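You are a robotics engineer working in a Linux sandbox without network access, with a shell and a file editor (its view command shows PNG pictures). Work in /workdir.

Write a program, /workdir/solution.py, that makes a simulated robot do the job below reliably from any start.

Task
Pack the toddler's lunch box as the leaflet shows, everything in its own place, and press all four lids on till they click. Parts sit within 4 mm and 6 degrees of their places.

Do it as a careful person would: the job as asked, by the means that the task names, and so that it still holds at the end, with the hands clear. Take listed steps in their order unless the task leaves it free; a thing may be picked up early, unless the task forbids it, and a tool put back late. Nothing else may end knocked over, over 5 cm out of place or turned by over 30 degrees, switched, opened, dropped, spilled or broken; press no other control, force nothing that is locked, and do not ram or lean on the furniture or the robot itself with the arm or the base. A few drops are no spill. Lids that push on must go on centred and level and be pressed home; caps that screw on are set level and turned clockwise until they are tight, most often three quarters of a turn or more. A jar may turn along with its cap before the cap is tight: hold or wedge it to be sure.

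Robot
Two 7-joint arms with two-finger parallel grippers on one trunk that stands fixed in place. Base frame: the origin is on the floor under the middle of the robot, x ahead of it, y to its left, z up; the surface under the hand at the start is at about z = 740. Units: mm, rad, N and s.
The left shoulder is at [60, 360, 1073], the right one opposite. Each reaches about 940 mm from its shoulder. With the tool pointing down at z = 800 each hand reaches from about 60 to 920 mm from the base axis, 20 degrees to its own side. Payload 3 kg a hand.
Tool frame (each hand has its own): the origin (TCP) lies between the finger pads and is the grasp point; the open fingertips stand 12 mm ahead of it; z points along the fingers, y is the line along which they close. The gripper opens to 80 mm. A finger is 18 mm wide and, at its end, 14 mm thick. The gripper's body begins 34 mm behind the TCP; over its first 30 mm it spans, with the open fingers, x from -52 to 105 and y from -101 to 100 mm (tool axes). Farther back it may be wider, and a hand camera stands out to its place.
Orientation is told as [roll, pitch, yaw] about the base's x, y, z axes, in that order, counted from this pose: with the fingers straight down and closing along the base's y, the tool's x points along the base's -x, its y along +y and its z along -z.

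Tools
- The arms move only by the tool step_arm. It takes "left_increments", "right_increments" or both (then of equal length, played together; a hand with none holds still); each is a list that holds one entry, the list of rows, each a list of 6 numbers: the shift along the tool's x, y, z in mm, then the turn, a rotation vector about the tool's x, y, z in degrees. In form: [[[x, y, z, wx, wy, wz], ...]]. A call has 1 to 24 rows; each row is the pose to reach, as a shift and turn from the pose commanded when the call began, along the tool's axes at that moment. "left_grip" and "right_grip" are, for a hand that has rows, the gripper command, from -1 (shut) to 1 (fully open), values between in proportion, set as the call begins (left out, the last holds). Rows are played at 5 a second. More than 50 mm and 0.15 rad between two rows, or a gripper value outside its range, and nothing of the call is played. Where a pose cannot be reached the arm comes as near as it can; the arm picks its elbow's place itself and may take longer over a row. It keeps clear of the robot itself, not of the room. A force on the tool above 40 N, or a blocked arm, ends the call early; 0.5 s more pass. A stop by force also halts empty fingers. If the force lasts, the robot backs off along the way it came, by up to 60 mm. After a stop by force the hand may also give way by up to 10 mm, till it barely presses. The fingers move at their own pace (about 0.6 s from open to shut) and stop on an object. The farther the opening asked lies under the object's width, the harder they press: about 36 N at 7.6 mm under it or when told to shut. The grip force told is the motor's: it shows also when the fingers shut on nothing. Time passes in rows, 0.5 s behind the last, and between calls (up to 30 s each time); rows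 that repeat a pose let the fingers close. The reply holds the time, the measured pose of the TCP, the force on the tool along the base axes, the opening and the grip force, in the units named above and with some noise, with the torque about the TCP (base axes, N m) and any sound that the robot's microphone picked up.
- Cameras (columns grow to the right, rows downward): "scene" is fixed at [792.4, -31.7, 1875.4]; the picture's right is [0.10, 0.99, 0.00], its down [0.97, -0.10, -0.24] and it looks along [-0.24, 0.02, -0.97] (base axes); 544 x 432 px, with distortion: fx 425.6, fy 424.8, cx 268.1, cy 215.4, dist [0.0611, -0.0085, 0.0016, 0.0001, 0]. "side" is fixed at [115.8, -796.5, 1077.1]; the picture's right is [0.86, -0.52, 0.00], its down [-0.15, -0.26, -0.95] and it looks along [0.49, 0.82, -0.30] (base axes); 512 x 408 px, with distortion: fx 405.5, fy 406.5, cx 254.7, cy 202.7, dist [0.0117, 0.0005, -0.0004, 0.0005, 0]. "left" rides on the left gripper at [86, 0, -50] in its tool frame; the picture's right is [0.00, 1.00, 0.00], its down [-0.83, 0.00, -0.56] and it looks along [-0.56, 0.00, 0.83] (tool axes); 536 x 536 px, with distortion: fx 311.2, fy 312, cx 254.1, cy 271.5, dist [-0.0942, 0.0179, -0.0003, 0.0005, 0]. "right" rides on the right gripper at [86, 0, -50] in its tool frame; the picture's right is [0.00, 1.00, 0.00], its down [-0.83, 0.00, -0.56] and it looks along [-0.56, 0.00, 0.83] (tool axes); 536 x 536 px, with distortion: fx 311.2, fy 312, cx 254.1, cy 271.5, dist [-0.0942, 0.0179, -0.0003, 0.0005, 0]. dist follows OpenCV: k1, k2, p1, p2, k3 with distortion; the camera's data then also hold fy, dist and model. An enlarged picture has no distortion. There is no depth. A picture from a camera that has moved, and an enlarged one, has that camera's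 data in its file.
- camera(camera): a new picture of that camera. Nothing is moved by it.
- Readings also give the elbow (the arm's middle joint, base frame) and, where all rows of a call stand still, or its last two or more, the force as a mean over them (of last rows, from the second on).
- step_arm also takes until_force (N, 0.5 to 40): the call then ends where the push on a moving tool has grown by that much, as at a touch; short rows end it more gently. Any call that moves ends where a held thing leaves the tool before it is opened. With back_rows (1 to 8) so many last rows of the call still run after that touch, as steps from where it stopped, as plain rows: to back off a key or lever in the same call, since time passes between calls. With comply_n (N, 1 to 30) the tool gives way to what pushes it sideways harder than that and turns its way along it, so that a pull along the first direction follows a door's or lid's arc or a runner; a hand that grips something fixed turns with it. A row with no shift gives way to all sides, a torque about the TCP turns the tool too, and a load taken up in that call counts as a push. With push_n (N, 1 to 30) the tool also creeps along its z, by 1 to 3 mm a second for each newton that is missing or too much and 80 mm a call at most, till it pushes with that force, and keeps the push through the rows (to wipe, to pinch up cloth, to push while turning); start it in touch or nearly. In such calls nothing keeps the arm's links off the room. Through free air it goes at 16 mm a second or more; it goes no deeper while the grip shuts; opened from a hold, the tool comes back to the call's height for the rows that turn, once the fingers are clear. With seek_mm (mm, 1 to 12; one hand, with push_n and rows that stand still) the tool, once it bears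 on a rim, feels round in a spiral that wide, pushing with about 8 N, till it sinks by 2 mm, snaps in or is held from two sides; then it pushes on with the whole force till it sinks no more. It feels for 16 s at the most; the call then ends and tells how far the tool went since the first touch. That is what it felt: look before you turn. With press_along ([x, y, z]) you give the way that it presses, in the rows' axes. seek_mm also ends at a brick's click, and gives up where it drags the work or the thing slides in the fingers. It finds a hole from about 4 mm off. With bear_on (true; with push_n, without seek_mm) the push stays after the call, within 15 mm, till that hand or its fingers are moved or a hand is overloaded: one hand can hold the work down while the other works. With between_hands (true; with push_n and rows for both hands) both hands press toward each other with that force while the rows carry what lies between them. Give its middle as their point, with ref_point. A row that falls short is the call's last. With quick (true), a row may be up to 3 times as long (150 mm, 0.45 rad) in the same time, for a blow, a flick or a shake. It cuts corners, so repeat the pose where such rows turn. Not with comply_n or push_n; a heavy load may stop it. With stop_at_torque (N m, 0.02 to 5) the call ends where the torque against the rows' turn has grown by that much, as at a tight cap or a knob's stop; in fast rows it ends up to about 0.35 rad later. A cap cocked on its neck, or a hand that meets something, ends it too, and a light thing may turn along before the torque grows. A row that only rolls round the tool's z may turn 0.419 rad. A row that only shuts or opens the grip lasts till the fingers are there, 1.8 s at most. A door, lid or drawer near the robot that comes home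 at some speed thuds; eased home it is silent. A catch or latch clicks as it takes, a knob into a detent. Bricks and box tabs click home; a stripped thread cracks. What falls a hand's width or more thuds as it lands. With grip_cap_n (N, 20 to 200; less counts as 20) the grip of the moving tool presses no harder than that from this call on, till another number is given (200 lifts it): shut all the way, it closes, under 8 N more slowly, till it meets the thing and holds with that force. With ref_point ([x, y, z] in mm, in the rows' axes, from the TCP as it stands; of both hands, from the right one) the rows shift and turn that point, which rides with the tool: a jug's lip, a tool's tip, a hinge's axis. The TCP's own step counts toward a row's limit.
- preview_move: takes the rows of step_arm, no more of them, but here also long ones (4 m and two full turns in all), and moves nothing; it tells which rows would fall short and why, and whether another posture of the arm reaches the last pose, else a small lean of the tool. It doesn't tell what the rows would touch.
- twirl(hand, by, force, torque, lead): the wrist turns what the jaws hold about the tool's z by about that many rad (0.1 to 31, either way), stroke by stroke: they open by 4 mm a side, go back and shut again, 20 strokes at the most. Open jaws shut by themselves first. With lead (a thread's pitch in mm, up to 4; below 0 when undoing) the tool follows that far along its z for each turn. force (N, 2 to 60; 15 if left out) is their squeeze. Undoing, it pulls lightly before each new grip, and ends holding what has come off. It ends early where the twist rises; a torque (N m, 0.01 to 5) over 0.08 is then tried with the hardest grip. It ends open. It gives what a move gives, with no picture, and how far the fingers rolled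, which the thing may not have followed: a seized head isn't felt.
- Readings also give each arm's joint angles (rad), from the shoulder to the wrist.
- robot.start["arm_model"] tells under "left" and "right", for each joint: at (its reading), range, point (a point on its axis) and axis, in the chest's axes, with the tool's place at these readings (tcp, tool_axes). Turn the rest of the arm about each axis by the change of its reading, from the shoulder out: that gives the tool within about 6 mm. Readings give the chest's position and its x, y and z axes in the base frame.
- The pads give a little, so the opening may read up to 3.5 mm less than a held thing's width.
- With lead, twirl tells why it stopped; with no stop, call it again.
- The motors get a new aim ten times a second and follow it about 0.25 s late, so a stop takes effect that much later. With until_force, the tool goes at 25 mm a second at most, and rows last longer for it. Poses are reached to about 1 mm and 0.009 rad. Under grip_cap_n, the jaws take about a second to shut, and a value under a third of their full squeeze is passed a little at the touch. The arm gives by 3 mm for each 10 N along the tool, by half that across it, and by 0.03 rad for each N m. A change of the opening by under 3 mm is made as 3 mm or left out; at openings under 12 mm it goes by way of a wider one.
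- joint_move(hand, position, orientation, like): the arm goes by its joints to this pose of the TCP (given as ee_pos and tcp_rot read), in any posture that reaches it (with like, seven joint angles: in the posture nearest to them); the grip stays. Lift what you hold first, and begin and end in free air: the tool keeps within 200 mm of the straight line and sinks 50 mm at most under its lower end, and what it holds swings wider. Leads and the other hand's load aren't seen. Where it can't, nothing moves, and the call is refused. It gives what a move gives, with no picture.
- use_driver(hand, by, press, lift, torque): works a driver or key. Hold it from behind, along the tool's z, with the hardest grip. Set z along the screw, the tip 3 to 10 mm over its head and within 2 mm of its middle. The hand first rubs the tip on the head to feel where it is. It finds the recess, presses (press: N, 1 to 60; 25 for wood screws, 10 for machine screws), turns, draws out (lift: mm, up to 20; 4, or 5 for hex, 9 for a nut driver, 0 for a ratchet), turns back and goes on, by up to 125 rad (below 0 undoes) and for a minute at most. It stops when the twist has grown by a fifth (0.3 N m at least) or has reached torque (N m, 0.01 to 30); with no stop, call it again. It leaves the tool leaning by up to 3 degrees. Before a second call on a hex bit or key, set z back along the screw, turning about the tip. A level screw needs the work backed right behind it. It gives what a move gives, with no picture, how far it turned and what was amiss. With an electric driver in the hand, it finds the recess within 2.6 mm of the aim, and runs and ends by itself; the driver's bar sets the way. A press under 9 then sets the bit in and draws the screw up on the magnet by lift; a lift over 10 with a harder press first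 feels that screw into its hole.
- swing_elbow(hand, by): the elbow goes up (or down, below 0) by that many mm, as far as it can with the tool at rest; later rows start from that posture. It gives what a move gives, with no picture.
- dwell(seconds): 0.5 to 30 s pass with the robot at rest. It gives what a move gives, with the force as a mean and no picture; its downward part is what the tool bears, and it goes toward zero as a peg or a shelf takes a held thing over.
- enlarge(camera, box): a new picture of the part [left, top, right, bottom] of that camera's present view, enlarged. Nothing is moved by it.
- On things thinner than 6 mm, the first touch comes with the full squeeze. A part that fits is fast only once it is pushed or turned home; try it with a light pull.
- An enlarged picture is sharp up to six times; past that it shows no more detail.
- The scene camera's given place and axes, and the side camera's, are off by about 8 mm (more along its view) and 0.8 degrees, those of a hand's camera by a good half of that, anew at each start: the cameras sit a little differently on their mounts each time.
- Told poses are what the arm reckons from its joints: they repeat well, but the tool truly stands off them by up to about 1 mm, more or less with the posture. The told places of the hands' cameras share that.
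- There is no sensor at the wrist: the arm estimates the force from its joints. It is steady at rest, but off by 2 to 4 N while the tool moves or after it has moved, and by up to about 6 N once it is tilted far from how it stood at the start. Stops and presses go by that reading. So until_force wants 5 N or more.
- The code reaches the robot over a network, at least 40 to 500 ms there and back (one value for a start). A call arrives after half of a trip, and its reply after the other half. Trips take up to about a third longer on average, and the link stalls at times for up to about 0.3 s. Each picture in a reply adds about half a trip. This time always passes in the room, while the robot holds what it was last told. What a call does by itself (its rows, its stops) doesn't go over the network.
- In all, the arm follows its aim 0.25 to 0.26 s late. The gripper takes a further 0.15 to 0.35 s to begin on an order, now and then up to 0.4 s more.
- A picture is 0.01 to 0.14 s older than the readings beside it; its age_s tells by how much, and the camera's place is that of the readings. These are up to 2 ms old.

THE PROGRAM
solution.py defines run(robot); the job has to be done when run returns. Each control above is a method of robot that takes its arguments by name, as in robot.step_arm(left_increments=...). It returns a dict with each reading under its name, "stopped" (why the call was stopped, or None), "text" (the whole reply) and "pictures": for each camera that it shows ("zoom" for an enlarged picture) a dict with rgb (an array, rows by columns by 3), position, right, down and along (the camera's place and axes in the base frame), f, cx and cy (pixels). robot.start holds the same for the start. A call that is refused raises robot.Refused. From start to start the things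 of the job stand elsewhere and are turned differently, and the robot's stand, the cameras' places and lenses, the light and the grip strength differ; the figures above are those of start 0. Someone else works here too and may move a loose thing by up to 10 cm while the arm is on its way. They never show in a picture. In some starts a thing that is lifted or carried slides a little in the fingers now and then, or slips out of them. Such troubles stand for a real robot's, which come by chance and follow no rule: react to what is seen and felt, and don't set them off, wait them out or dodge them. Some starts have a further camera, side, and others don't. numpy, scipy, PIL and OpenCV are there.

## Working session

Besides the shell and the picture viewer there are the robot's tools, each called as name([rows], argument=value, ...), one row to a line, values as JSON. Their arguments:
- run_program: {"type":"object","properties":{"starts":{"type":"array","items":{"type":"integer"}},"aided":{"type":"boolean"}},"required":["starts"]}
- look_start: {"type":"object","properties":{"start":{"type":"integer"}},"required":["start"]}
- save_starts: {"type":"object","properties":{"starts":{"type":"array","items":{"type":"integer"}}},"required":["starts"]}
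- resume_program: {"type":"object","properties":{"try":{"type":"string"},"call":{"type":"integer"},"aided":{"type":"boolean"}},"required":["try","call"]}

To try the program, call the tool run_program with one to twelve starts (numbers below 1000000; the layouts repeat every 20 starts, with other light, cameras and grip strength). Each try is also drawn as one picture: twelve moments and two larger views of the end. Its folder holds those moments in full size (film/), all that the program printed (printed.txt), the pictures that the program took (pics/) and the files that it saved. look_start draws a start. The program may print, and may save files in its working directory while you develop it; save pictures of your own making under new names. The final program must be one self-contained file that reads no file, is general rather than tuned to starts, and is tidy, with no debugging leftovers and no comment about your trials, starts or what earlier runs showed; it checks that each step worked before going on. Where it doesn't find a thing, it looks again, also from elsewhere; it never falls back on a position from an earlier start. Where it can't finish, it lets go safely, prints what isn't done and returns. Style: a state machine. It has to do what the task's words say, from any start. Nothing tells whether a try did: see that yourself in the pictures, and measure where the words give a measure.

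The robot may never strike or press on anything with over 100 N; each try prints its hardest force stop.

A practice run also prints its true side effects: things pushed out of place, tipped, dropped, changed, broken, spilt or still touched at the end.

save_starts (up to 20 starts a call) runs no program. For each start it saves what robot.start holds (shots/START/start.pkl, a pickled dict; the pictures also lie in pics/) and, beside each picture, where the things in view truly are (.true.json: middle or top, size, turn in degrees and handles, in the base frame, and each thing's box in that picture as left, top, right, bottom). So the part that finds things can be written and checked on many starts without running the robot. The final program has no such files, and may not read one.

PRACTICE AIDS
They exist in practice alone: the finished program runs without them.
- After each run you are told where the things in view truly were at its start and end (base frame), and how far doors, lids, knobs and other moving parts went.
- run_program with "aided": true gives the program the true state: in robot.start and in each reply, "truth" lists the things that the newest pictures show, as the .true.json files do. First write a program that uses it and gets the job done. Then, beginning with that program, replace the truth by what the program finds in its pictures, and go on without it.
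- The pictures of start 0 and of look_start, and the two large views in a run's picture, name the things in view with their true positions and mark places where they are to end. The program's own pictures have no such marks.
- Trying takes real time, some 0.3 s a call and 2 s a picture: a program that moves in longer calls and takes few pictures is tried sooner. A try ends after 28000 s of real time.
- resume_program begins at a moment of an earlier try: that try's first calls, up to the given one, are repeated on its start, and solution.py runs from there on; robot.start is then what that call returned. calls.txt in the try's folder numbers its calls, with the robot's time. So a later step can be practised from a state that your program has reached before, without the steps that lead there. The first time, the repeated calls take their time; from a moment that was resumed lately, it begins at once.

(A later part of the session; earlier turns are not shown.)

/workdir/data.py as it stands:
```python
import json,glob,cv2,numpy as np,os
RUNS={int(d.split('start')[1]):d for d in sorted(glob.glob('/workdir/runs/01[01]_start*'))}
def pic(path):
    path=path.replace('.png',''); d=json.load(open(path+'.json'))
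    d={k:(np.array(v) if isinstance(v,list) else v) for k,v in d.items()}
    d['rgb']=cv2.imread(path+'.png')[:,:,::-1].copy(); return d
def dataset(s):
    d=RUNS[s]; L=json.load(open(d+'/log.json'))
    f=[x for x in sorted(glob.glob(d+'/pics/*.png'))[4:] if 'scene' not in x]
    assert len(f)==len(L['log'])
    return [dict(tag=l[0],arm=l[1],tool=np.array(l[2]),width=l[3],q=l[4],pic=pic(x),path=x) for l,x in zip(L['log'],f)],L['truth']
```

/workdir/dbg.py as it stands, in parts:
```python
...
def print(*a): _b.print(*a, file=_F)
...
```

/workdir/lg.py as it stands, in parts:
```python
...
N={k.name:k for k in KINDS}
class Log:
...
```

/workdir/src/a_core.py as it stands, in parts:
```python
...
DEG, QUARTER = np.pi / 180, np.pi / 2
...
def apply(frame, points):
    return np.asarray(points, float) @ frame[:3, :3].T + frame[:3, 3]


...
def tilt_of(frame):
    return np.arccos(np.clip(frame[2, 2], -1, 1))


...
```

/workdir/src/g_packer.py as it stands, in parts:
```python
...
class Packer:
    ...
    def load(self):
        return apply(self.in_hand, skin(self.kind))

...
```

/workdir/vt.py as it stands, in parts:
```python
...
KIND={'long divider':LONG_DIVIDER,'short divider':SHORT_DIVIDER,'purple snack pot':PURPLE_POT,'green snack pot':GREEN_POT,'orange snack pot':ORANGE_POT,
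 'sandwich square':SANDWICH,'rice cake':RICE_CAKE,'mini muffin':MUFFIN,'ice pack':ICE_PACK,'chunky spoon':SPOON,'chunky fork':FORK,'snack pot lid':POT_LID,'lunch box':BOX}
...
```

```bash
cd /workdir; cat src/c_vision.py; ls runs/037_start121/pics | head -40
```

```text
# ----------------------------------------------------------------------------- seeing

# colour: middle of its hues, their half range, least and greatest saturation
COLOURS = {
    "blue": (216, 14, 0.45, 2), "lime": (79, 15, 0.45, 2), "green": (110, 20, 0.4, 2),
    "yellow": (50, 13, 0.5, 2), "orange": (19, 11, 0.68, 2), "brown": (20, 11, 0.48, 2),
    "red": (2, 11, 0.5, 2), "jam": (358, 22, 0.42, 2), "pink": (338, 17, 0.25, 0.8), "warm pink": (348, 27, 0.25, 2),
    "purple": (255, 30, 0.35, 2), "ice": (187, 20, 0.17, 0.65), "wood": (38, 13, 0.26, 0.75),
    "tan": (25, 11, 0.42, 0.9), "mirroring lime": (100, 78, 0.15, 2), "reddish": (350, 42, 0.15, 2),
    "bread": (50, 18, 0.1, 0.46), "white": (45, 400, -1, 0.3),
}
PALE = ("white", "bread")


def hand_blocks(opening):
    """The gripper's body, pads and fingers in the tool frame."""
    half = opening / 2
    blocks = [block((-32, 32), (-101, 101), (-64, -34))]
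    for s in (-1, 1):
        blocks += [block((-9, 9), (s * half, s * (half + 14)), (-9, 12)),
                   block((-11, 11), (s * (half + 4), s * (half + 21)), (-16, -9)),
                   block((-11, 11), (s * (half + 8), s * (half + 27)), (-34, -16))]
    return blocks


def hidden(eye, points, frame, solids, swell=0.0):
    """Which points the bounding blocks of some solids hide from the eye."""
    start = apply(inverse(frame), eye)
    rays = apply(inverse(frame), points) - start + 1e-9
    near = (np.array([solid.min(0) for solid in solids])[:, None] - swell - start) / rays
    far = (np.array([solid.max(0) for solid in solids])[:, None] + swell - start) / rays
    enter, leave = np.minimum(near, far).max(2), np.maximum(near, far).min(2)
    return np.any((enter < leave) & (leave > 0) & (enter < 1 - (1.5 + 2 * swell) / np.linalg.norm(rays, axis=1)), axis=0)


class View:
    """A hand camera's picture with the pose of the camera and of its tool."""

    def __init__(self, picture, tool_pose, opening, mount, balance):
        axes = np.array([picture["right"], picture["down"], picture["along"]]).T
        self.told = pose(picture["position"], turn(turn_vector(axes)))
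        self.tool, self.hand = tool_pose, hand_blocks(opening)
        self.focal = np.array([picture["f"], picture.get("fy", picture["f"])])
        self.centre = np.array([picture["cx"], picture["cy"]])
        self.dist = np.array(picture.get("dist", np.zeros(5)), float)
        self.raw = picture["rgb"]
        self.limit = np.array(self.raw.shape[1::-1]) - 1
        self.remount(mount)
        self.rebalance(balance)

    def remount(self, mount):
        self.frame = self.told @ pose(mount[:3], turn(mount[3:]))
        self.eye = self.frame[:3, 3]

    def rebalance(self, balance):
        self.image = cv2.GaussianBlur((self.raw / balance).astype(np.float32), (0, 0), 0.8)
        self.maps = {}

    def brightened(self):
        """The same view with its shadows lifted."""
        view = copy(self)
        view.image, view.maps = 255 * (self.image / 255) ** 0.6, {}
        return view

    def project(self, points):
        """Pixels and depths of points in the base frame."""
        local = (points - self.eye) @ self.frame[:3, :3]
        depth = np.maximum(local[:, 2], 1.0)
        x, y = np.clip(local[:, :2] / depth[:, None], -1.5, 1.5).T
        k1, k2, p1, p2, k3 = self.dist
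        r = x * x + y * y
        gain = 1 + r * (k1 + r * (k2 + r * k3))
        bent = np.c_[x * gain + 2 * p1 * x * y + p2 * (r + 2 * x * x), y * gain + p1 * (r + 2 * y * y) + 2 * p2 * x * y]
        return bent * self.focal + self.centre, depth

    def sees(self, points, margin=4):
        """Which points lie in the picture and not behind the robot's own hand."""
        pixels, depth = self.project(points)
        inside = (depth > 20) & np.all((pixels > margin) & (pixels < self.limit - margin), axis=1)
        return inside & ~hidden(self.eye, points, self.tool, self.hand, 1.0)

    @cached_property
    def field(self):
        """1 for the pixels that show the room, 0 for those of the hand and of the picture's border."""
        rows, columns = np.mgrid[:self.limit[1] + 1:4, :self.limit[0] + 1:4]
        flat = cv2.undistortPoints(((np.c_[columns.ravel(), rows.ravel()] - self.centre) / self.focal)[:, None],
                                   np.eye(3), self.dist)[:, 0]
        seen = self.sees(apply(self.frame, 500 * np.c_[flat, np.ones(len(flat))])).reshape(rows.shape)
        return cv2.resize(cv2.erode(seen.astype(np.uint8), np.ones((3, 3))), self.raw.shape[1::-1])

    def sample(self, image, pixels):
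        return cv2.remap(image, pixels.astype(np.float32), None, cv2.INTER_LINEAR, borderMode=cv2.BORDER_REPLICATE)

    def likeness(self, colour):
        """For each pixel, from 0 to 1, how well it has this colour."""
        middle, spread, least, most = COLOURS[colour]
        hue, saturation, value = cv2.split(cv2.cvtColor(self.image / 255, cv2.COLOR_RGB2HSV))
        terms = [(spread - abs(wrap(hue - middle, 360))) / 6, (saturation - least) / 0.12,
                 (most - saturation) / 0.12, (value - 0.04) / 0.04]
        return np.clip(np.min(terms, axis=0) + 0.5, 0, 1).astype(np.float32)

    def contrast(self, colour):
        """A map that falls where a thing of this colour ends; pale things end where it gets darker."""
        if colour not in self.maps:
            like = self.likeness(colour)
            self.maps = dict(list(self.maps.items())[-1:])      # they are large, so two are kept at most
            self.maps[colour] = 0.8 * (np.log(self.image[..., 1:] + 12).sum(2) + like) if colour in PALE else like
        return self.maps[colour]


def along_polygon(corners, spacing):
    """Evenly spread points on a closed polygon, and its direction at each."""
    sides = np.roll(corners, -1, axis=0) - corners
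    lengths = np.linalg.norm(sides, axis=1)
    ends = np.cumsum(lengths)
    marks = np.arange(spacing / 2, ends[-1], spacing)
    index = np.searchsorted(ends, marks)
    direction = unit(sides[index])
    return corners[index] + direction * (marks - ends[index] + lengths[index])[:, None], direction


def outline(kind, frame, view, screens=()):
    """The edges that a thing should show: per colour, its points, their pixels, outward normals and depths."""
    eye = apply(inverse(frame), view.eye)
    gaze = unit(kind.points.mean(0) - eye)
    across = unit(np.cross(gaze, [0.31, 0.95, 0.05]))
    axes = np.array([across, np.cross(gaze, across), gaze]).T

    def flat(points):
        local = (points - eye) @ axes
        return (100 * local[:, :2] / np.maximum(local[:, 2:], 1.0)).astype(np.float32)

    loops = [(points[cv2.convexHull(flat(points), returnPoints=False)[::-1, 0]], colour) for points, colour in kind.hulls]
    bodies = len(loops)
    for points, colour in kind.faces:
        normal = unit(np.cross(points - points[0], np.roll(points, -1, axis=0) - points[0]).sum(0))
        seen = flat(points) * np.float32(view.focal[0] / 100)
        if normal @ (eye - points.mean(0)) > 0 and cv2.contourArea(seen) > 1.8 * cv2.arcLength(seen, True):
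            loops.append((points, colour))
    result = []
    for number, (corners, colour) in enumerate(loops):
        points, direction = along_polygon(corners, np.clip(max(kind.size) / 30, 2.0, 4.0))
        placed = apply(frame, points)
        keep = view.sees(placed)
        for other in range(bodies if number < bodies else 0):
            if np.linalg.norm(kind.centres[other] - eye) < np.linalg.norm(kind.centres[number] - eye):
                border = flat(loops[other][0])
                sides = unit(np.roll(border, -1, axis=0) - border)
                offsets = flat(points)[:, None] - border
                keep &= (offsets[..., 1] * sides[:, 0] - offsets[..., 0] * sides[:, 1]).max(1) > 0.05
        for screen in screens:
            keep &= ~hidden(view.eye, placed, screen.frame, screen.kind.solids, 0.5)
        if keep.any():
            pixels, depth = view.project(placed[keep])
            tangent = unit(view.project(apply(frame, points[keep] + 0.2 * direction[keep]))[0] - pixels)
            result.append((colour, points[keep], pixels, np.c_[-tangent[:, 1], tangent[:, 0]], depth))
    return result


def match(kind, frame, view, reach, screens=()):
    """Finds, within reach (mm) of each outline point, the edge in the picture.

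    Returns rows of: the point (3), its edge's pixel (2), the normal (2), mm per pixel, the edge's
    clearness from 0 to 1, and its offset in pixels.
    """
    found = [np.zeros((0, 10))]
    for colour, points, pixels, normals, depth in outline(kind, frame, view, screens):
        if colour == "pink" and abs(frame[2, 0]) > 0.7:     # on its end, the fork is lit by what it stands on
            colour = "warm pink"
        scale = depth / view.focal[0]
        span = np.clip(reach / scale, 2.0, 40.0)
        steps = np.arange(-int(span.max()) - 4, int(span.max()) + 5.0)
        line = pixels[:, None] + normals[:, None] * steps[:, None]
        aside = 1.3 * normals[:, None, ::-1] * (1, -1)
        colours = sum(view.sample(view.image, line + k * aside) for k in (-1, 0, 1)) / 3
        inside = view.sample(view.contrast(colour), line)
        change = (colours[:, 2:] - colours[:, :-2]) / 2
        if colour not in PALE:
            change -= 0.85 * change.mean(2, keepdims=True)
        slope = np.linalg.norm(change, axis=2)
        slope, before, after = slope[:, 2:-2], slope[:, 1:-3], slope[:, 3:-1]
        light = (colours[:, 1:-5] + colours[:, 5:-1]).max(2) / 2 + 25
        fall = np.clip((inside[:, :-6] + inside[:, 1:-5] - inside[:, 5:-1] - inside[:, 6:]) / 2, 0, 1)
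        clear = np.minimum(slope / light / 0.035, 1) * (0.2 + 0.8 * np.minimum(2 * fall, 1))
        offset = steps[3:-3] + np.clip((before - after) / (2 * (before + after - 2 * slope) - 1e-6), -0.5, 0.5)
        peak = (slope >= before) & (slope > after) & (abs(offset) <= span[:, None])
        merit = peak * clear * (slope / light) ** 0.3 * np.exp(-(offset / span[:, None]) ** 2)
        best = np.arange(len(points)), merit.argmax(1)
        found.append(np.c_[points, pixels + normals * offset[best][:, None], normals, scale,
                           clear[best] * peak[best], offset[best]])
    return np.vstack(found)


def misses(edges, frame, view):
    """How far, in pixels, a thing's outline lies from the edges found."""
    return ((view.project(apply(frame, edges[:, :3]))[0] - edges[:, 3:5]) * edges[:, 5:7]).sum(1)


def adjust(residuals, nudges, weights, tolerance, prior):
    """Robust Gauss-Newton: the small change of parameters that makes residuals and prior least."""
    change = np.zeros(len(nudges))
    base, base_prior = residuals(change), prior(change)
    trials = np.diag(nudges)
    slopes = np.array([residuals(trial) - base for trial in trials]).T
    prior_slopes = np.array([prior(trial) - base_prior for trial in trials]).T
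    for _ in range(6):
        weight = weights / (1 + ((base + slopes @ change) / tolerance) ** 2) ** 2
        normal = slopes.T @ (slopes * weight[:, None]) + prior_slopes.T @ prior_slopes + 1e-7 * np.eye(len(change))
        change = -np.linalg.solve(normal, slopes.T @ (weight * base) + prior_slopes.T @ base_prior)
    return change * nudges


def moved(frame, change, about):
    """A frame shifted by change[:3] and turned by change[3:] about a point of its own."""
    pivot, rotation = apply(frame, about), turn(change[3:])
    return pose(pivot + change[:3] - rotation @ pivot, rotation) @ frame


def rolled(frame, kind, angle):
    """A thing's frame turned about its length."""
    return moved(frame, np.r_[0, 0, 0, angle * frame[:3, 0]], kind.middle)


@dataclass(eq=False)
class Thing:
    kind: Kind
    frame: np.ndarray
    score: float = 0.0      # the share of its outline that the pictures bear out
    seen: int = 0           # how many outline points were in view
    perched: bool = False   # whether it rests in the box or on another part

    @property
    def middle(self):
        return apply(self.frame, self.kind.middle)

    @property
    def overturned(self):
        """Whether it is a long thing on its side, back or end."""
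        return self.kind in LONG and tilt_of(self.frame) > 45 * DEG

    @property
    def roll(self):
        """How far a long thing that lies is rolled over, in whole quarter turns."""
        along, across, up = self.frame[2, :3]
        return QUARTER * round(np.arctan2(across, up) / QUARTER) if self.kind in LONG and abs(along) < 0.8 else 0.0

    @property
    def straightened(self):
        """Its frame without its lean; a round thing that has fallen over keeps that."""
        if not self.kind.symmetry and tilt_of(self.frame) > 35 * DEG:
            return self.frame
        axis = self.frame[:3, abs(self.frame[2, :3]).argmax()]
        return moved(self.frame, np.r_[0, 0, 0, -lean_of(axis * np.sign(axis[2]))], self.kind.middle)

    @property
    def footprint(self):
        return cv2.convexHull(apply(self.frame, self.kind.points)[:, :2].astype(np.float32))

    @property
    def trust(self):
        """The score, less where little of the outline was in view."""
        return self.score * self.seen / (self.seen + 60)


def fit(kind, frame, views, prior, reaches=(8, 6, 4, 3, 2, 1.5), screens=()):
    """Moves a thing from this frame until its outline lies on the edges in the views.

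    prior(frame) gives further residuals that say where the thing can be.
    """
    for reach in reaches:
        sets = [(match(kind, frame, view, reach, screens), view) for view in views]
        edges = np.vstack([found for found, _ in sets])
        if len(edges) < 8:
            return Thing(kind, frame)
        change = adjust(
            lambda c: np.concatenate([misses(found, moved(frame, c, kind.middle), view) for found, view in sets]),
            np.array([0.05] * 3 + [0.001] * 3), 0.3 * edges[:, 8], np.maximum(0.6 * reach / edges[:, 7], 1.2),
            lambda c: prior(moved(frame, c, kind.middle)))
        frame = moved(frame, change, kind.middle)
    edges = np.vstack([match(kind, frame, view, 2.0, screens) for view in views])
    near = abs(edges[:, 9]) < np.maximum(1.0 / edges[:, 7], 1.2)
    return Thing(kind, frame, float((near * edges[:, 8]).sum() / max(len(edges), 30)), len(edges))


def snugness(thing, views, screens):
    """How closely, from 0 to 1, a thing's outline lies on those of its edges that enlarged views show."""
    edges = np.vstack([match(thing.kind, thing.frame, view, 1.5, screens) for view in views])
    return edges[:, 8] @ np.exp(-(edges[:, 9] * edges[:, 7] / 0.35) ** 2) / (edges[:, 8].sum() + 1)


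def resting(kind, start, height=0.3, lean=0.001):
    """Prior for a thing that keeps the height and the lean of its start, within these slacks."""
    level_of = apply(start, kind.middle)[2]
    return lambda frame: np.r_[(apply(frame, kind.middle)[2] - level_of) / height, (frame[2, :3] - start[2, :3]) / lean]


def close_to(start, about, slacks, axes=np.eye(3)):
    """Prior for a thing near its start; slacks are for the shifts of a point and the turns, along these axes."""
    def prior(frame):
        shift = apply(frame, about) - apply(start, about)
        return np.r_[shift @ axes, turn_vector(frame[:3, :3] @ start[:3, :3].T) @ axes] / slacks
    return prior


def facing(box_frame, views):
    """The box's frame the right way round: its outline is the same both ways, but not its partitions."""
    def evidence(frame):
        total = 0.0
        for view, partition in product(views, PARTITIONS[:2]):
            low, high = partition.min(0), partition.max(0)
            across = np.eye(3)[np.argmin(high - low)]
            middle, along = (low + high) / 2 + UP * high[2] / 2, (high - low) * (1 - across - UP)
            line = middle + np.linspace(-0.4, 0.4, 25)[:, None] * along
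            points = apply(frame, line[:, None] + np.arange(-4, 5)[:, None] * across)
            if view.sees(points[:, 4]).all():
                light = view.sample(view.image, view.project(points.reshape(-1, 3))[0].reshape(25, 9, 2)).sum(2)
                total += abs(np.median(np.diff(np.log(light + 15)), axis=0)).sum()
        return total

    return max((box_frame, box_frame @ level(0, 0, 0, np.pi)), key=evidence)


def calibrate(views, box_frame):
    """The error of a hand camera's told pose, and the fitted box, from views of the box."""
    mount = np.zeros(6)
    spread = np.array([5, 5, 5, 0.01, 0.01, 0.01])

    def placed(change):
        for view in views:
            view.remount(mount + change[:6])
        return moved(box_frame, np.r_[change[6:8], 0, 0, 0, change[8]], np.zeros(3))

    def residuals(change):
        frame = placed(change)
        return np.concatenate([misses(found, frame, view) for found, view in sets])

    box_frame = placed(np.zeros(9))
    for reach in (14, 10, 6, 4, 3, 2, 2):
        sets = [(match(BOX, box_frame, view, reach), view) for view in views]
        edges = np.vstack([found for found, _ in sets])
        change = adjust(residuals, np.array([0.05] * 3 + [2e-4] * 3 + [0.05, 0.05, 5e-4]), 0.3 * edges[:, 8],
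                        np.maximum(0.6 * reach / edges[:, 7], 1.0), lambda c: (mount + c[:6]) / spread)
        box_frame = placed(change)
        mount = mount + change[:6]
    return mount, fit(BOX, box_frame, views, None, reaches=())


def table_colour(views):
    """The colour cast of a camera: the tint of the grey table top in its pictures."""
    tints = []
    for view in views:
        pixels = view.raw[:int(0.6 * view.limit[1]):4, ::4].reshape(-1, 3).astype(float)
        top = pixels.max(1)
        grey = (np.ptp(pixels, axis=1) < 0.35 * top) & (top > 60) & (top < 190)
        tints.append(pixels[grey] / pixels[grey].mean(1, keepdims=True))
    return np.median(np.vstack(tints), axis=0)
000_left.json
000_left.png
000_right.json
000_right.png
000_scene.json
000_scene.png
000_side.json
000_side.png
004_left.json
004_left.png
006_left.json
006_left.png
009_left.json
009_left.png
012_left.json
012_left.png
014_left.json
014_left.png
017_left.json
017_left.png
019_left.json
019_left.png
022_left.json
022_left.png
027_right.json
027_right.png
030_right.json
030_right.png
032_right.json
032_right.png
035_right.json
035_right.png
037_right.json
037_right.png
040_right.json
040_right.png
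042_right.json
042_right.png
048_left.json
048_left.png
```

```bash
cd /workdir; cat m.py; cat > y1.py <<'E'
from lg import *
L=Log('037_start121')
for n in (55,57,59,65,67,69,81,83):
    if n in L.V:
        v=L.V[n]; print(n, v['tool'][:3,3], [(t['name'],np.array(t['centre']),t['yaw'],t['tilt']) for t in v['truth'] if t['name'] in('lunch box','short divider','chunky fork', 'orange snack pot')])
from PIL import Image
ims=[Image.open(L.files[n]).convert('RGB') for n in (55,59,65,67,69,81)]
W=Image.new('RGB',(536*3,536*2))
for i,im in enumerate(ims): W.paste(im,(536*(i%3),536*(i//3)))
W.resize((1206,804)).save('a.png')
E
python y1.py; ls runs/037_start121/film
```

```text
import sys,cv2,numpy as np
def montage(files,out,cols=3,scale=1.0):
    ims=[cv2.imread(f) if isinstance(f,str) else f for f in files]
    h=max(i.shape[0] for i in ims); w=max(i.shape[1] for i in ims)
    rows=(len(ims)+cols-1)//cols
    M=np.zeros((rows*h,cols*w,3),np.uint8)
    for k,i in enumerate(ims):
        r,c=divmod(k,cols); M[r*h:r*h+i.shape[0],c*w:c*w+i.shape[1]]=i
    if scale!=1: M=cv2.resize(M,None,fx=scale,fy=scale,interpolation=cv2.INTER_AREA if scale<1 else cv2.INTER_CUBIC)
    cv2.imwrite(out,M)
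if __name__=='__main__':
    montage(sys.argv[4:],sys.argv[1],int(sys.argv[2]),float(sys.argv[3]))
55 [678.9 -70.6 950.2] [('lunch box', array([696., -52., 768.]), -90.0, 0), ('short divider', array([801., 218., 764.]), -106.0, 0), ('short divider', array([836., 208., 764.]), -106.0, 0), ('orange snack pot', array([ 663., -268.,  759.]), 121.0, 0), ('chunky fork', array([ 542., -130.,  748.]), 132.0, 0)]
57 [803.9 237.6 867.8] [('lunch box', array([696., -52., 768.]), -90.0, 0), ('short divider', array([801., 218., 764.]), -106.0, 0), ('short divider', array([836., 208., 764.]), -106.0, 0), ('orange snack pot', array([ 663., -268.,  759.]), 121.0, 0), ('chunky fork', array([ 542., -130.,  748.]), 132.0, 0)]
59 [807.1 237.2 804.9] [('lunch box', array([696., -52., 768.]), -90.0, 0), ('short divider', array([801., 218., 764.]), -106.0, 0), ('short divider', array([836., 208., 764.]), -106.0, 0), ('orange snack pot', array([ 663., -268.,  759.]), 121.0, 0), ('chunky fork', array([ 542., -130.,  748.]), 132.0, 0)]
65 [660.3 -72.2 835.9] [('lunch box', array([ 612., -193.,  768.]), -90.0, 0), ('short divider', array([676., -72., 811.]), 1.0, 19), ('short divider', array([835., 208., 764.]), -106.0, 0), ('orange snack pot', array([ 652., -337.,  759.]), 166.0, 0), ('chunky fork', array([ 516., -145.,  748.]), 91.0, 0)]
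67 [ 659.9  -72.5 1000. ] [('lunch box', array([ 612., -193.,  768.]), -90.0, 0), ('short divider', array([676., -72., 975.]), 1.0, 19), ('short divider', array([835., 208., 764.]), -106.0, 0), ('orange snack pot', array([ 652., -337.,  759.]), 166.0, 0), ('chunky fork', array([ 516., -145.,  748.]), 91.0, 0)]
69 [ 575.5 -211.2  838.8] [('lunch box', array([ 612., -193.,  768.]), -90.0, 0), ('short divider', array([ 598., -212.,  821.]), -1.0, 1), ('short divider', array([835., 208., 764.]), -106.0, 0), ('orange snack pot', array([ 652., -337.,  759.]), 166.0, 0), ('chunky fork', array([ 516., -145.,  748.]), 91.0, 0)]
81 [ 610.  -190.8  950.3] [('lunch box', array([ 616., -191.,  768.]), -90.0, 0), ('short divider', array([ 599., -212.,  762.]), 0.0, 0), ('short divider', array([835., 208., 764.]), -106.0, 0), ('orange snack pot', array([ 652., -337.,  759.]), 166.0, 0), ('chunky fork', array([ 516., -145.,  748.]), 91.0, 0)]
83 [ 584.1 -225.4  950. ] [('lunch box', array([ 616., -191.,  768.]), -90.0, 0), ('short divider', array([ 599., -212.,  762.]), 0.0, 0), ('short divider', array([835., 208., 764.]), -106.0, 0), ('orange snack pot', array([ 652., -337.,  759.]), 166.0, 0), ('chunky fork', array([ 516., -145.,  748.]), 91.0, 0)]
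00_0s.png
01_37s.png
02_100s.png
03_144s.png
04_203s.png
05_285s.png
06_436s.png
07_603s.png
08_786s.png
09_926s.png
10_1086s.png
11_1222s.png
```

View /workdir/a.png

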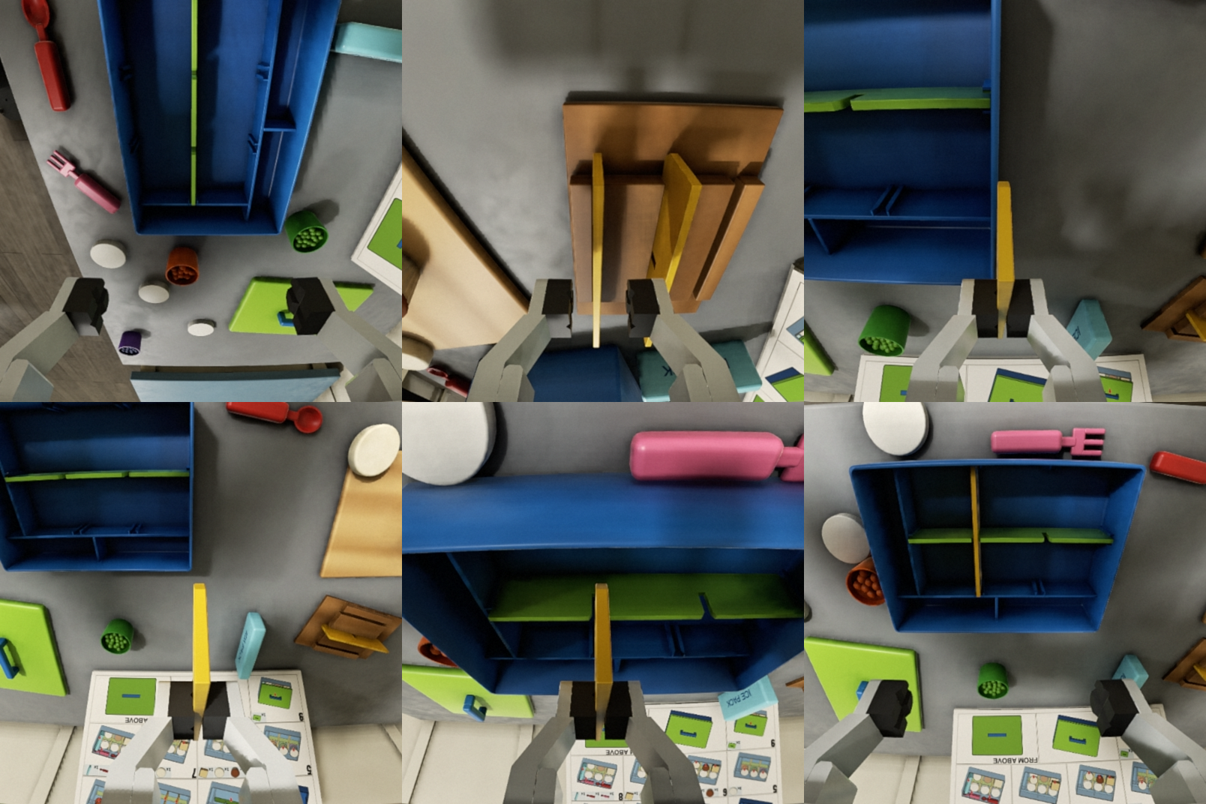

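```bash
cd /workdir; cat > y2.py <<'E'
from lg import *
import re
rows=[]
for d in sorted(glob.glob('runs/0[2-3]*_start*')):
    try: z=pickle.load(open(d+'/log.pkl','rb'))
    except Exception: continue
    for v in z['views']:
        if v.get('state')=='aim' and v.get('in_hand') is not None and v['truth']:
            k=N[v['kind']]; f=v['tool']@v['in_hand']; m=apply(f,k.middle)
            c=[t for t in v['truth'] if KIND.get(t['name']) is k]
            if not c: continue
            t=min(c,key=lambda t:np.linalg.norm(m-t['centre']))
            e=np.array(t['centre'])-m
            if np.linalg.norm(e)>40: continue
            rows.append((d[5:],v['n'],k.name,e,t['tilt']-tilt_of(f)/DEG))
print(len(rows))
for r in rows:
    if abs(r[3][2])>3 or abs(r[4])>5: print(r[0],r[1],r[2],r[3],'%.0f'%r[4])
E
python y2.py; grep -h -E "did not come up|slipped out" runs/0[2-3]*/dbg.txt | sort | uniq -c
```

```text
815
020_start49 341 fork [-0.3 -0.2  0.1] 6
020_start59 397 spoon [ 0.6 -1.3 -0.2] 6
023_start60 340 sandwich [ 0.1 -0.2 -5.9] 1
026_start62 49 long divider [ 1.2 -2.4  7.1] 9
026_start62 55 long divider [ 1.3 -3.3  4.6] 9
026_start62 61 long divider [ 0.7 -2.6  5.2] 9
026_start73 49 long divider [ 1.  -0.2  7.4] 3
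026_start73 55 long divider [1.  0.2 6. ] 1
026_start73 61 long divider [1.5 0.1 5.7] 2
026_start73 83 long divider [ 1.4 -1.6  7.1] 8
026_start73 89 long divider [ 1.1 -0.9  6.6] 4
026_start73 95 long divider [ 0.9 -0.6  5.3] 3
026_start73 117 long divider [ 1.  -1.1  6.8] 7
026_start73 123 long divider [ 0.9 -1.   6.7] 4
026_start73 129 long divider [ 0.7 -1.7  5.8] 8
026_start73 151 long divider [ 1.  -0.9  6.3] 2
026_start85 296 rice cake [-0.8  1.  -0. ] 7
028_start85 281 rice cake [-1.5  0.8 -5.8] 1
029_start66 257 muffin [-0.8  0.8 -2.1] -7
029_start66 260 muffin [0.1 1.3 0.3] 6
029_start67 378 spoon [ 0.   1.  -0.1] 6
029_start72 65 short divider [-0.8 -0.7 -3.7] 5
029_start72 356 fork [-0.2  0.2  0.4] 6
029_start82 87 short divider [-1.3 -0.5 -3.5] 4
031_start133 268 rice cake [-0.6 -1.5 -0.3] 39
031_start71 87 short divider [ 0.1 -0.3 -3.8] 5
031_start75 414 spoon [-0.1 -0.1 -0. ] 174
031_start83 249 muffin [1.1 0.3 0.2] -5
031_start83 254 muffin [1.3 0.3 0.1] -5
031_start83 258 muffin [ 0.8  0.4 -0.5] -5
031_start83 265 muffin [1.2 0.  0. ] -5
031_start84 282 sandwich [ 0.3  0.3 -4.2] 3
034_start86 62 fork [-1.4 -0.3  0.1] -175
034_start86 97 fork [-0.2 -0.7  0.3] 179
034_start87 85 fork [ 0.3 -0.7 -2.7] 179
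034_start87 140 spoon [-0.8  5.6 -1.5] -6
036_start89 307 sandwich [ 0.1 -1.  -3.5] -0
036_start89 441 fork [ 1.  -0.1 -3.5] 1
036_start91 87 short divider [-0.6 -0.  -3.5] 5
036_start91 372 fork [1.  2.  4.6] -1
037_start120 414 ice pack [ 1.5 -2.3 -0.2] 6
037_start120 420 ice pack [-0.3 -2.9  0. ] 6
037_start120 426 ice pack [-0.1 -3.4  1.2] 6
037_start121 65 short divider [ -3.1  -0.  -11.4] 19
037_start121 67 short divider [ 1.7  1.4 -3.6] 1
      6 fork: it did not come up with the hand
      2 green pot: it did not come up with the hand
      5 ice pack: it did not come up with the hand
      4 muffin: it did not come up with the hand
      1 muffin: it slipped out of the fingers
      5 orange pot: it did not come up with the hand
      1 pot lid: it did not come up with the hand
      1 purple pot: it did not come up with the hand
      1 purple pot: it slipped out of the fingers
      2 rice cake: it did not come up with the hand
      5 spoon: it did not come up with the hand
```

```bash
cd /workdir; cat ed.py; grep -n -A32 "FIND ice pack" runs/037_start120/dbg.txt | cut -c1-170 | head -60; grep -n -A30 "FIND box lid" runs/037_start98/dbg.txt | cut -c1-170 | head -50
```

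```text
def sub(p,*pairs):
    p='/workdir/'+p; s=open(p).read()
    for a,b in zip(pairs[::2],pairs[1::2]):
        assert s.count(a)==1,(p,a,s.count(a)); s=s.replace(a,b)
    open(p,'w').write(s)
def cut(p,a,b,new):
    p='/workdir/'+p; s=open(p).read(); i=s.index(a); j=s.index(b,i+1) if b else len(s)
    open(p,'w').write(s[:i]+new+s[j:])
236:FIND ice pack #404 t720 cpu46 j3 0.2 0.0
237-  plan left c52 at[828.4  43.4 762.4] pick t9 c28 o39 l0.0 g(34,p0) place z809 fall19 
238-    relocate ice pack v406 s1.00 n89 d[0.1 0.5 0.3] a0.2 err[ 0.5  1.8 -0.3] y0.3 t0/0
239-    close_in ice pack v408 s1.00 n69 d[ 0.2  0.  -0.2] a0.1 err[ 0.7  1.9 -0.4] y0.2 t0/0
240-    grasp #411 w20.7/42.8
241-    load_in_hand ice pack v414 s0.87 n60 d[ 1.7  1.3 -0.6] a0.2 err[ 0.2  3.6 -0.4] y0.1 t0/6
242-    load_in_hand ice pack v414 s0.84 n60 d[1.7 1.2 2.1] a0.1 err[ 0.2  3.5 -0.7] y0.1 t0/6
243-    follow_box lunch box v414 s0.99 n57 d[-0.4  0.2 -0.3] a0.1 err[-0.2  1.1 -1. ] y0.3 t0/0
244-     #417 l [662.4 -53.3 841.2] F[ 2.2  0.  -0.8] w20.1/40.3 row 4 (left hand): the force on the tool changed by as much as w 
245-ice pack: it does not go down into its place
246-RECOVER ice pack #417 t744 cpu47 j3 0.2 0.0
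247-    load_in_hand ice pack v420 s0.90 n60 d[ 1.6  1.5 -0.9] a0.4 err[ 0.3  3.1 -0.3] y0.5 t0/6
248-    follow_box lunch box v420 s0.98 n57 d[-0.1  0.3 -0.2] a0.0 err[-0.3  1.4 -0.9] y0.3 t0/0
249-     #423 l [663.5 -53.2 840.9] F[ 1.5  0.  -0.5] w20.1/39.8 row 5 (left hand): the force on the tool changed by as much as w 
250-ice pack: it does not go down into its place
251-RECOVER ice pack #423 t751 cpu47 j3 0.2 0.0
252-    load_in_hand ice pack v426 s0.90 n60 d[ 1.5  1.3 -0.8] a0.3 err[-0.   3.3 -1.1] y0.3 t0/6
253-    follow_box lunch box v426 s0.99 n57 d[ 0.  -0.  -0.4] a0.0 err[-0.3  1.4 -1. ] y0.3 t0/0
254-     #429 l [663.4 -52.7 841.2] F[ 0.8  0.1 -0.5] w20.1/39.5 row 4 (left hand): the force on the tool changed by as much as w 
255-ice pack: it does not go down into its place
256-RECOVER ice pack #429 t758 cpu47 j3 0.2 0.0
257-    load_in_hand ice pack v433 s0.98 n55 d[-0.4  0.7 -1. ] a1.1 err[ 1.1 -0.7 -0.8] y-0.2 t1/5
258-     #437 l [785.7  59.3 786.8] F[-0.6  0.8  1.3] w20.1/39.9 row 5 (left hand): the force on the tool changed by as much as w 
259-    lower #437 d[-0.3 -0.4  0.2] w20.1/39.9
260:FIND ice pack #439 t776 cpu47 j3 0.3 0.0
261-  plan left c25 at[819.7  59.5 762.9] pick t0 c1 o39 l0.0 g(-34,p0) place z809 fall19 
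262-    relocate ice pack v442 s0.86 n90 d[ 0.2  3.4 -0.2] a0.2 err[ 0.9  0.9 -0.3] y0.1 t0/0
263-    close_in ice pack v444 s0.91 n80 d[-0.1  0.1 -0.2] a0.0 err[ 0.9  1.  -0.5] y0.1 t0/0
264-    grasp #447 w19.4/43.4
265-    load_in_hand ice pack v450 s0.86 n66 d[-0.6  1.2 -0.2] a0.2 err[ 0.3  1.3 -0.2] y0.3 t0/0
266-    load_in_hand ice pack v450 s0.83 n69 d[-0.1  0.9  1.3] a0.8 err[ 0.8  1.  -1.7] y-0.0 t1/0
267-    follow_box lunch box v450 s1.00 n99 d[ 0.5 -0.3 -0.3] a0.0 err[ 0.3  1.1 -0.9] y0.3 t0/0
268-    lower #454 d[ 0.6  0.1 -0.6] w19.4/43.0
269-    follow_box lunch box v458 s1.00 n158 d[-0.7 -0.2 -0.3] a0.1 err[-0.4  0.9 -0.9] y0.2 t0/0
270-    measure ice pack v458 s0.76 n69 d[ 1.2  0.4 -0.1] a0.8 err[ 0.1  2.3 -0.3] y-0.6 t0/0
271-    CHECK off[1.1 0.4 0. ] TRUE-err[-1.   1.  -0.2] y0.0 t0/0
272-FIND box lid #458 t808 cpu48 j3 0.1 0.0
273-  plan right c1 at[ 744.5 -240.9  746.4] pick t0 c1 o33 l0.0 g(0,p0) place z823 fall0 
274-     #460 unwind
275-    relocate box lid v462 s0.93 n210 d[0.  0.3 0.2] a0.0 
276-    close_in box lid v464 s1.00 n94 d[-0.4 -0.1  0.3] a0.1 
277-    grasp #467 w13.6/42.8
278-    load_in_hand box lid v470 s1.00 n61 d[-0.1  0.1  0.2] a0.3 
279-     #474 r [647.9  50.3 825.1] F[-0.7  1.4  2.2] w13.6/42.7 row 6 (right hand): the force on the tool changed by as much as  
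280-    lower #474 d[ 0.2 -0.1  1.7] w13.6/42.7
281-     #475 r [649.1  50.9 824.2] F[-9.  -5.7 30.2] w13.6/43.3  ['heard: snap']
282-    measure box lid v480 s1.00 n145 d[ 1.2  0.7 -0.1] a0.1 
283-    CHECK off[1.2 0.7 0. ]
284-FIND  #480 t848 cpu49 j3 0.3 0.2
285-The lunch box is packed and shut.
286-END #481 t853 cpu49
259:FIND box lid #468 t962 cpu47 j3 0.0 0.4
260-  plan right c11 at[ 867.1 -391.1  746.8] pick t3 c9 o33 l0.0 g(-15,p0) place z823 fall0 
261-    relocate box lid v471 s1.00 n211 d[ 0.1  0.1 -0.2] a0.0 
262-    close_in box lid v473 s1.00 n92 d[-0.2  0.   0.6] a0.1 
263-    grasp #476 w13.9/31.2
264-    load_in_hand box lid v479 s0.17 n72 d[ 3.5  0.1 -0.7] a0.2 
265-    load_in_hand box lid v479 s0.78 n74 d[-0.6 -1.3 -2.9] a2.1 
266-     #483 r [693.3 -25.8 832.1] F[-1.9 -0.6 -2.6] w13.6/31.3 row 4 (right hand): the force on the tool changed by as much as  
267-box lid: it does not go down into its place
268-RECOVER box lid #483 t994 cpu47 j3 0.4 0.2
269-    load_in_hand box lid v486 s0.16 n71 d[ 0.  -3.3 -0.6] a0.2 
270-    load_in_hand box lid v486 s0.84 n75 d[-1.4  0.8 -3.5] a2.9 
271-     #490 r [ 745.7 -340.8  782.2] F[-2.   0.1 -1.2] w13.6/31.3 row 5 (right hand): the force on the tool changed by as much as  
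272-    lower #490 d[ 0.3 -0.2  0.5] w13.6/31.3
273:FIND box lid #492 t1012 cpu47 j3 0.4 0.5
274-  plan right c1 at[ 760.4 -340.2  747. ] pick t0 c1 o33 l0.0 g(0,p0) place z823 fall0 
275-    relocate box lid v494 s1.00 n171 d[ 0.8 -0.3 -0.7] a0.0 
276-    close_in box lid v496 s1.00 n89 d[-0.2  0.1  0.8] a0.1 
277-    grasp #499 w13.8/30.8
278-    load_in_hand box lid v502 s0.80 n71 d[-0.2 -0.2  0.3] a0.1 
279-    load_in_hand box lid v502 s0.79 n72 d[-0.1 -0.3  3.4] a0.1 
280-     #506 r [692.6 -11.4 824.7] F[-0.6 -0.8  0.4] w13.8/31.0 row 6 (right hand): the force on the tool changed by as much as  
281-    lower #506 d[ 0.5 -0.2  2.3] w13.8/31.0
282-     #507 r [694.3 -10.4 823.5] F[-8.8 -5.2 28.3] w13.8/31.5  ['heard: snap']
283-    measure box lid v512 s1.00 n145 d[ 2.5  2.2 -0.1] a0.2 
284-    CHECK off[2.6 2.1 0. ]
285-FIND  #512 t1051 cpu48 j3 0.4 0.2
286-The lunch box is packed and shut.
287-END #513 t1056 cpu48
```

```bash
cd /workdir; awk '/FIND muffin/{f=1} /FIND rice/{f=0} f' runs/037_start99/dbg.txt | cut -c1-170 | head -70
```

```text
FIND muffin #225 t444 cpu36 j3 0.4 0.4
  plan left c35 at[853.4 238.4 761. ] pick t8 c3 o69 l0.0 g(-1,p8) place z794 fall19 
    relocate muffin v228 s0.93 n115 d[ 0.4  0.  -0.5] a0.4 err[-0.1 -0.6  0.4] y0.0 t0/0
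    close_in muffin v230 s0.93 n123 d[ 0.2 -0.2 -0.2] a0.2 err[ 0.1 -0.8  0.3] y0.0 t0/0
     #234 l [853.1 238.9 770.7] F[-0.8 -0.7  0.6] w43.2/3.3 row 2 (left hand): the held thing left the tool; the commanded p 
    grasp #235 w42.6/3.6
    load_in_hand muffin v241 s0.12 n114 d[ 1.2 -0.5  0.2] a0.5 err[ 2.1 -0.3 67.3] y0.0 t1/0
    load_in_hand muffin v241 s0.10 n116 d[0.7 0.1 4.4] a1.5 err[ 1.6  0.2 68.5] y0.0 t1/0
    load_in_hand muffin v241 s0.07 n110 d[ 1.2 -1.9  6.6] a7.6 err[ 2.  -1.8 65.6] y0.0 t8/0
    load_in_hand muffin v241 s0.10 n119 d[ 2.4 -1.   4.9] a8.6 err[ 1.4  0.9 68. ] y0.0 t5/0
    load_in_hand muffin v241 s0.09 n111 d[-0.1  0.6  3.1] a4.3 err[ 2.5 -1.  66.9] y0.0 t10/0
    load_in_hand muffin v241 s0.20 n132 d[-1.8  1.3 -2.3] a15.9 err[-4.8  5.2 61.5] y0.0 t46/0
    load_in_hand muffin v241 s0.10 n91 d[-1.   0.3 -4.3] a3.1 err[ 3.5 -3.2 60.9] y0.0 t27/0
muffin: it did not come up with the hand
RECOVER muffin #241 t470 cpu37 j3 0.2 0.0
    load_in_hand muffin v246 s0.11 n117 d[ 0.9 -0.9  0.2] a0.2 err[ 1.8 -0.8 67.3] y0.0 t0/0
    load_in_hand muffin v246 s0.12 n116 d[1.  0.1 4.3] a0.5 err[ 1.8  0.2 68.3] y0.0 t0/0
    load_in_hand muffin v246 s0.09 n117 d[ 1.7 -1.1  7.1] a6.8 err[ 2.5 -0.9 66.1] y0.0 t7/0
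    load_in_hand muffin v246 s0.10 n119 d[ 2.2 -1.1  5.1] a8.6 err[ 1.3  0.9 68.1] y0.0 t5/0
    load_in_hand muffin v246 s0.10 n111 d[0.1 0.7 3. ] a2.2 err[ 2.7 -0.9 66.7] y0.0 t12/0
    load_in_hand muffin v246 s0.20 n133 d[-2.2  1.4 -2.1] a16.1 err[-5.1  5.4 61.6] y0.0 t46/0
    load_in_hand muffin v246 s0.10 n84 d[-0.9  0.2 -4.5] a2.3 err[ 3.6 -3.2 60.7] y0.0 t28/0
  SEEK [(array([852.8, 237.8, 760.6]), 's0.95', False, 'err[-0.2 -0.2  0.6] y0.0 t0/0')] find
FIND muffin #252 t489 cpu46 j3 0.1 0.0
  plan left c35 at[852.8 237.8 760.6] pick t8 c3 o69 l0.0 g(-1,p8) place z794 fall19 
    relocate muffin v254 s0.92 n115 d[ 0.3  0.1 -0.1] a5.7 err[ 0.1 -0.1  0.5] y0.0 t0/0
    close_in muffin v256 s0.93 n123 d[ 0.5 -0.8 -0. ] a0.1 err[ 0.6 -0.9  0.4] y0.0 t0/0
     #260 l [853.1 238.2 771.5] F[-0.5 -0.9  1.5] w43.2/2.8 row 2 (left hand): the held thing left the tool; the commanded p 
    grasp #261 w38.7/11.0
    load_in_hand muffin v267 s0.11 n115 d[ 0.7 -1.5  0.3] a0.0 err[ 1.7 -1.5 67.2] y0.0 t0/0
    load_in_hand muffin v267 s0.11 n114 d[ 0.1 -1.1  4.6] a0.4 err[ 1.1 -1.1 68.4] y0.0 t0/0
    load_in_hand muffin v267 s0.09 n111 d[ 1.4 -1.4  7.5] a7.4 err[ 2.5 -1.4 66.3] y0.0 t8/0
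    load_in_hand muffin v267 s0.09 n116 d[ 2.  -0.4  4.9] a7.0 err[ 1.2  1.5 67.7] y0.0 t7/0
    load_in_hand muffin v267 s0.08 n106 d[ 0.3 -0.6  0.6] a2.7 err[ 3.3 -2.4 64. ] y0.0 t17/0
    load_in_hand muffin v267 s0.21 n123 d[-0.2  1.1  3. ] a8.2 err[-3.1  5.1 66.7] y0.0 t38/0
    load_in_hand muffin v267 s0.09 n84 d[-0.7  0.4 -4.3] a2.5 err[ 4.1 -3.3 60.6] y0.0 t28/0
muffin: it did not come up with the hand
RECOVER muffin #267 t522 cpu47 j3 0.3 0.0
    load_in_hand muffin v272 s0.11 n115 d[ 0.6 -1.5  0.3] a0.0 err[ 1.7 -1.5 67.1] y0.0 t0/0
    load_in_hand muffin v272 s0.11 n115 d[-0.  -1.2  4.4] a0.4 err[ 1.  -1.1 68.2] y0.0 t0/0
    load_in_hand muffin v272 s0.08 n109 d[ 1.7 -1.4  6.7] a8.2 err[ 2.7 -1.4 65.5] y0.0 t8/0
    load_in_hand muffin v272 s0.09 n118 d[ 2.3 -0.9  5.5] a8.7 err[ 1.5  1.  68.4] y0.0 t5/0
    load_in_hand muffin v272 s0.09 n107 d[ 0.2 -0.5  1.1] a2.1 err[ 3.1 -2.3 64.5] y0.0 t16/0
    load_in_hand muffin v272 s0.20 n124 d[-0.2  1.2  3. ] a8.8 err[-3.1  5.2 66.7] y0.0 t39/0
    load_in_hand muffin v272 s0.10 n86 d[-0.8  0.4 -4.2] a2.9 err[ 4.1 -3.3 60.8] y0.0 t27/0
  SEEK [(array([852.7, 236.4, 760.5]), 's0.65', False, 'err[-0.3 -0.6  0.5] y0.0 t0/0')] find
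FIND muffin #278 t541 cpu56 j3 0.2 0.0
  plan left c35 at[852.7 236.4 760.5] pick t8 c3 o69 l0.0 g(-1,p8) place z794 fall19 
    relocate muffin v280 s0.63 n115 d[ 1.2  0.5 -0. ] a9.3 err[ 0.9 -0.1  0.5] y0.0 t0/0
    close_in muffin v282 s0.90 n124 d[ 0.3 -0.6 -0.3] a0.1 err[ 1.3 -0.6  0.2] y0.0 t0/0
     #286 l [853.7 237.3 770.1] F[0.5 0.1 1.2] w44.5/1.6 row 3 (left hand): the held thing left the tool; the commanded p 
    grasp #287 w44.5/0.7
    load_in_hand muffin v290 s0.85 n113 d[ 1.3 -0.7  0.6] a0.4 err[ 0.2 -1.4  0.4] y0.0 t0/1
    load_in_hand muffin v290 s0.85 n114 d[ 1.6 -0.6  3.8] a0.6 err[ 0.5 -1.4  0.6] y0.0 t0/1
    follow_box lunch box v290 s1.00 n49 d[ 1.6 -0.2 -0.2] a0.2 err[-0.3 -1.4 -0.9] y0.2 t0/0
    lower #294 d[ 0.1  0.8 -0.1] w44.5/1.3
    follow_box lunch box v298 s1.00 n125 d[-0.5 -0.  -0.1] a0.3 err[-0.8 -1.5 -0.7] y-0.1 t0/0
    measure muffin v298 s0.61 n83 d[-1.1  0.6 -0.1] a0.3 err[-1.4 -0.3  0.6] y0.0 t0/0
    measure muffin v300 s0.59 n166 d[ 0.1  0.  -0.2] a0.6 err[-1.3 -0.3  0.5] y0.0 t0/0
    CHECK off[-1.   0.6  0. ] TRUE-err[0.5 0.5 0.7] y0.0 t0/0
```

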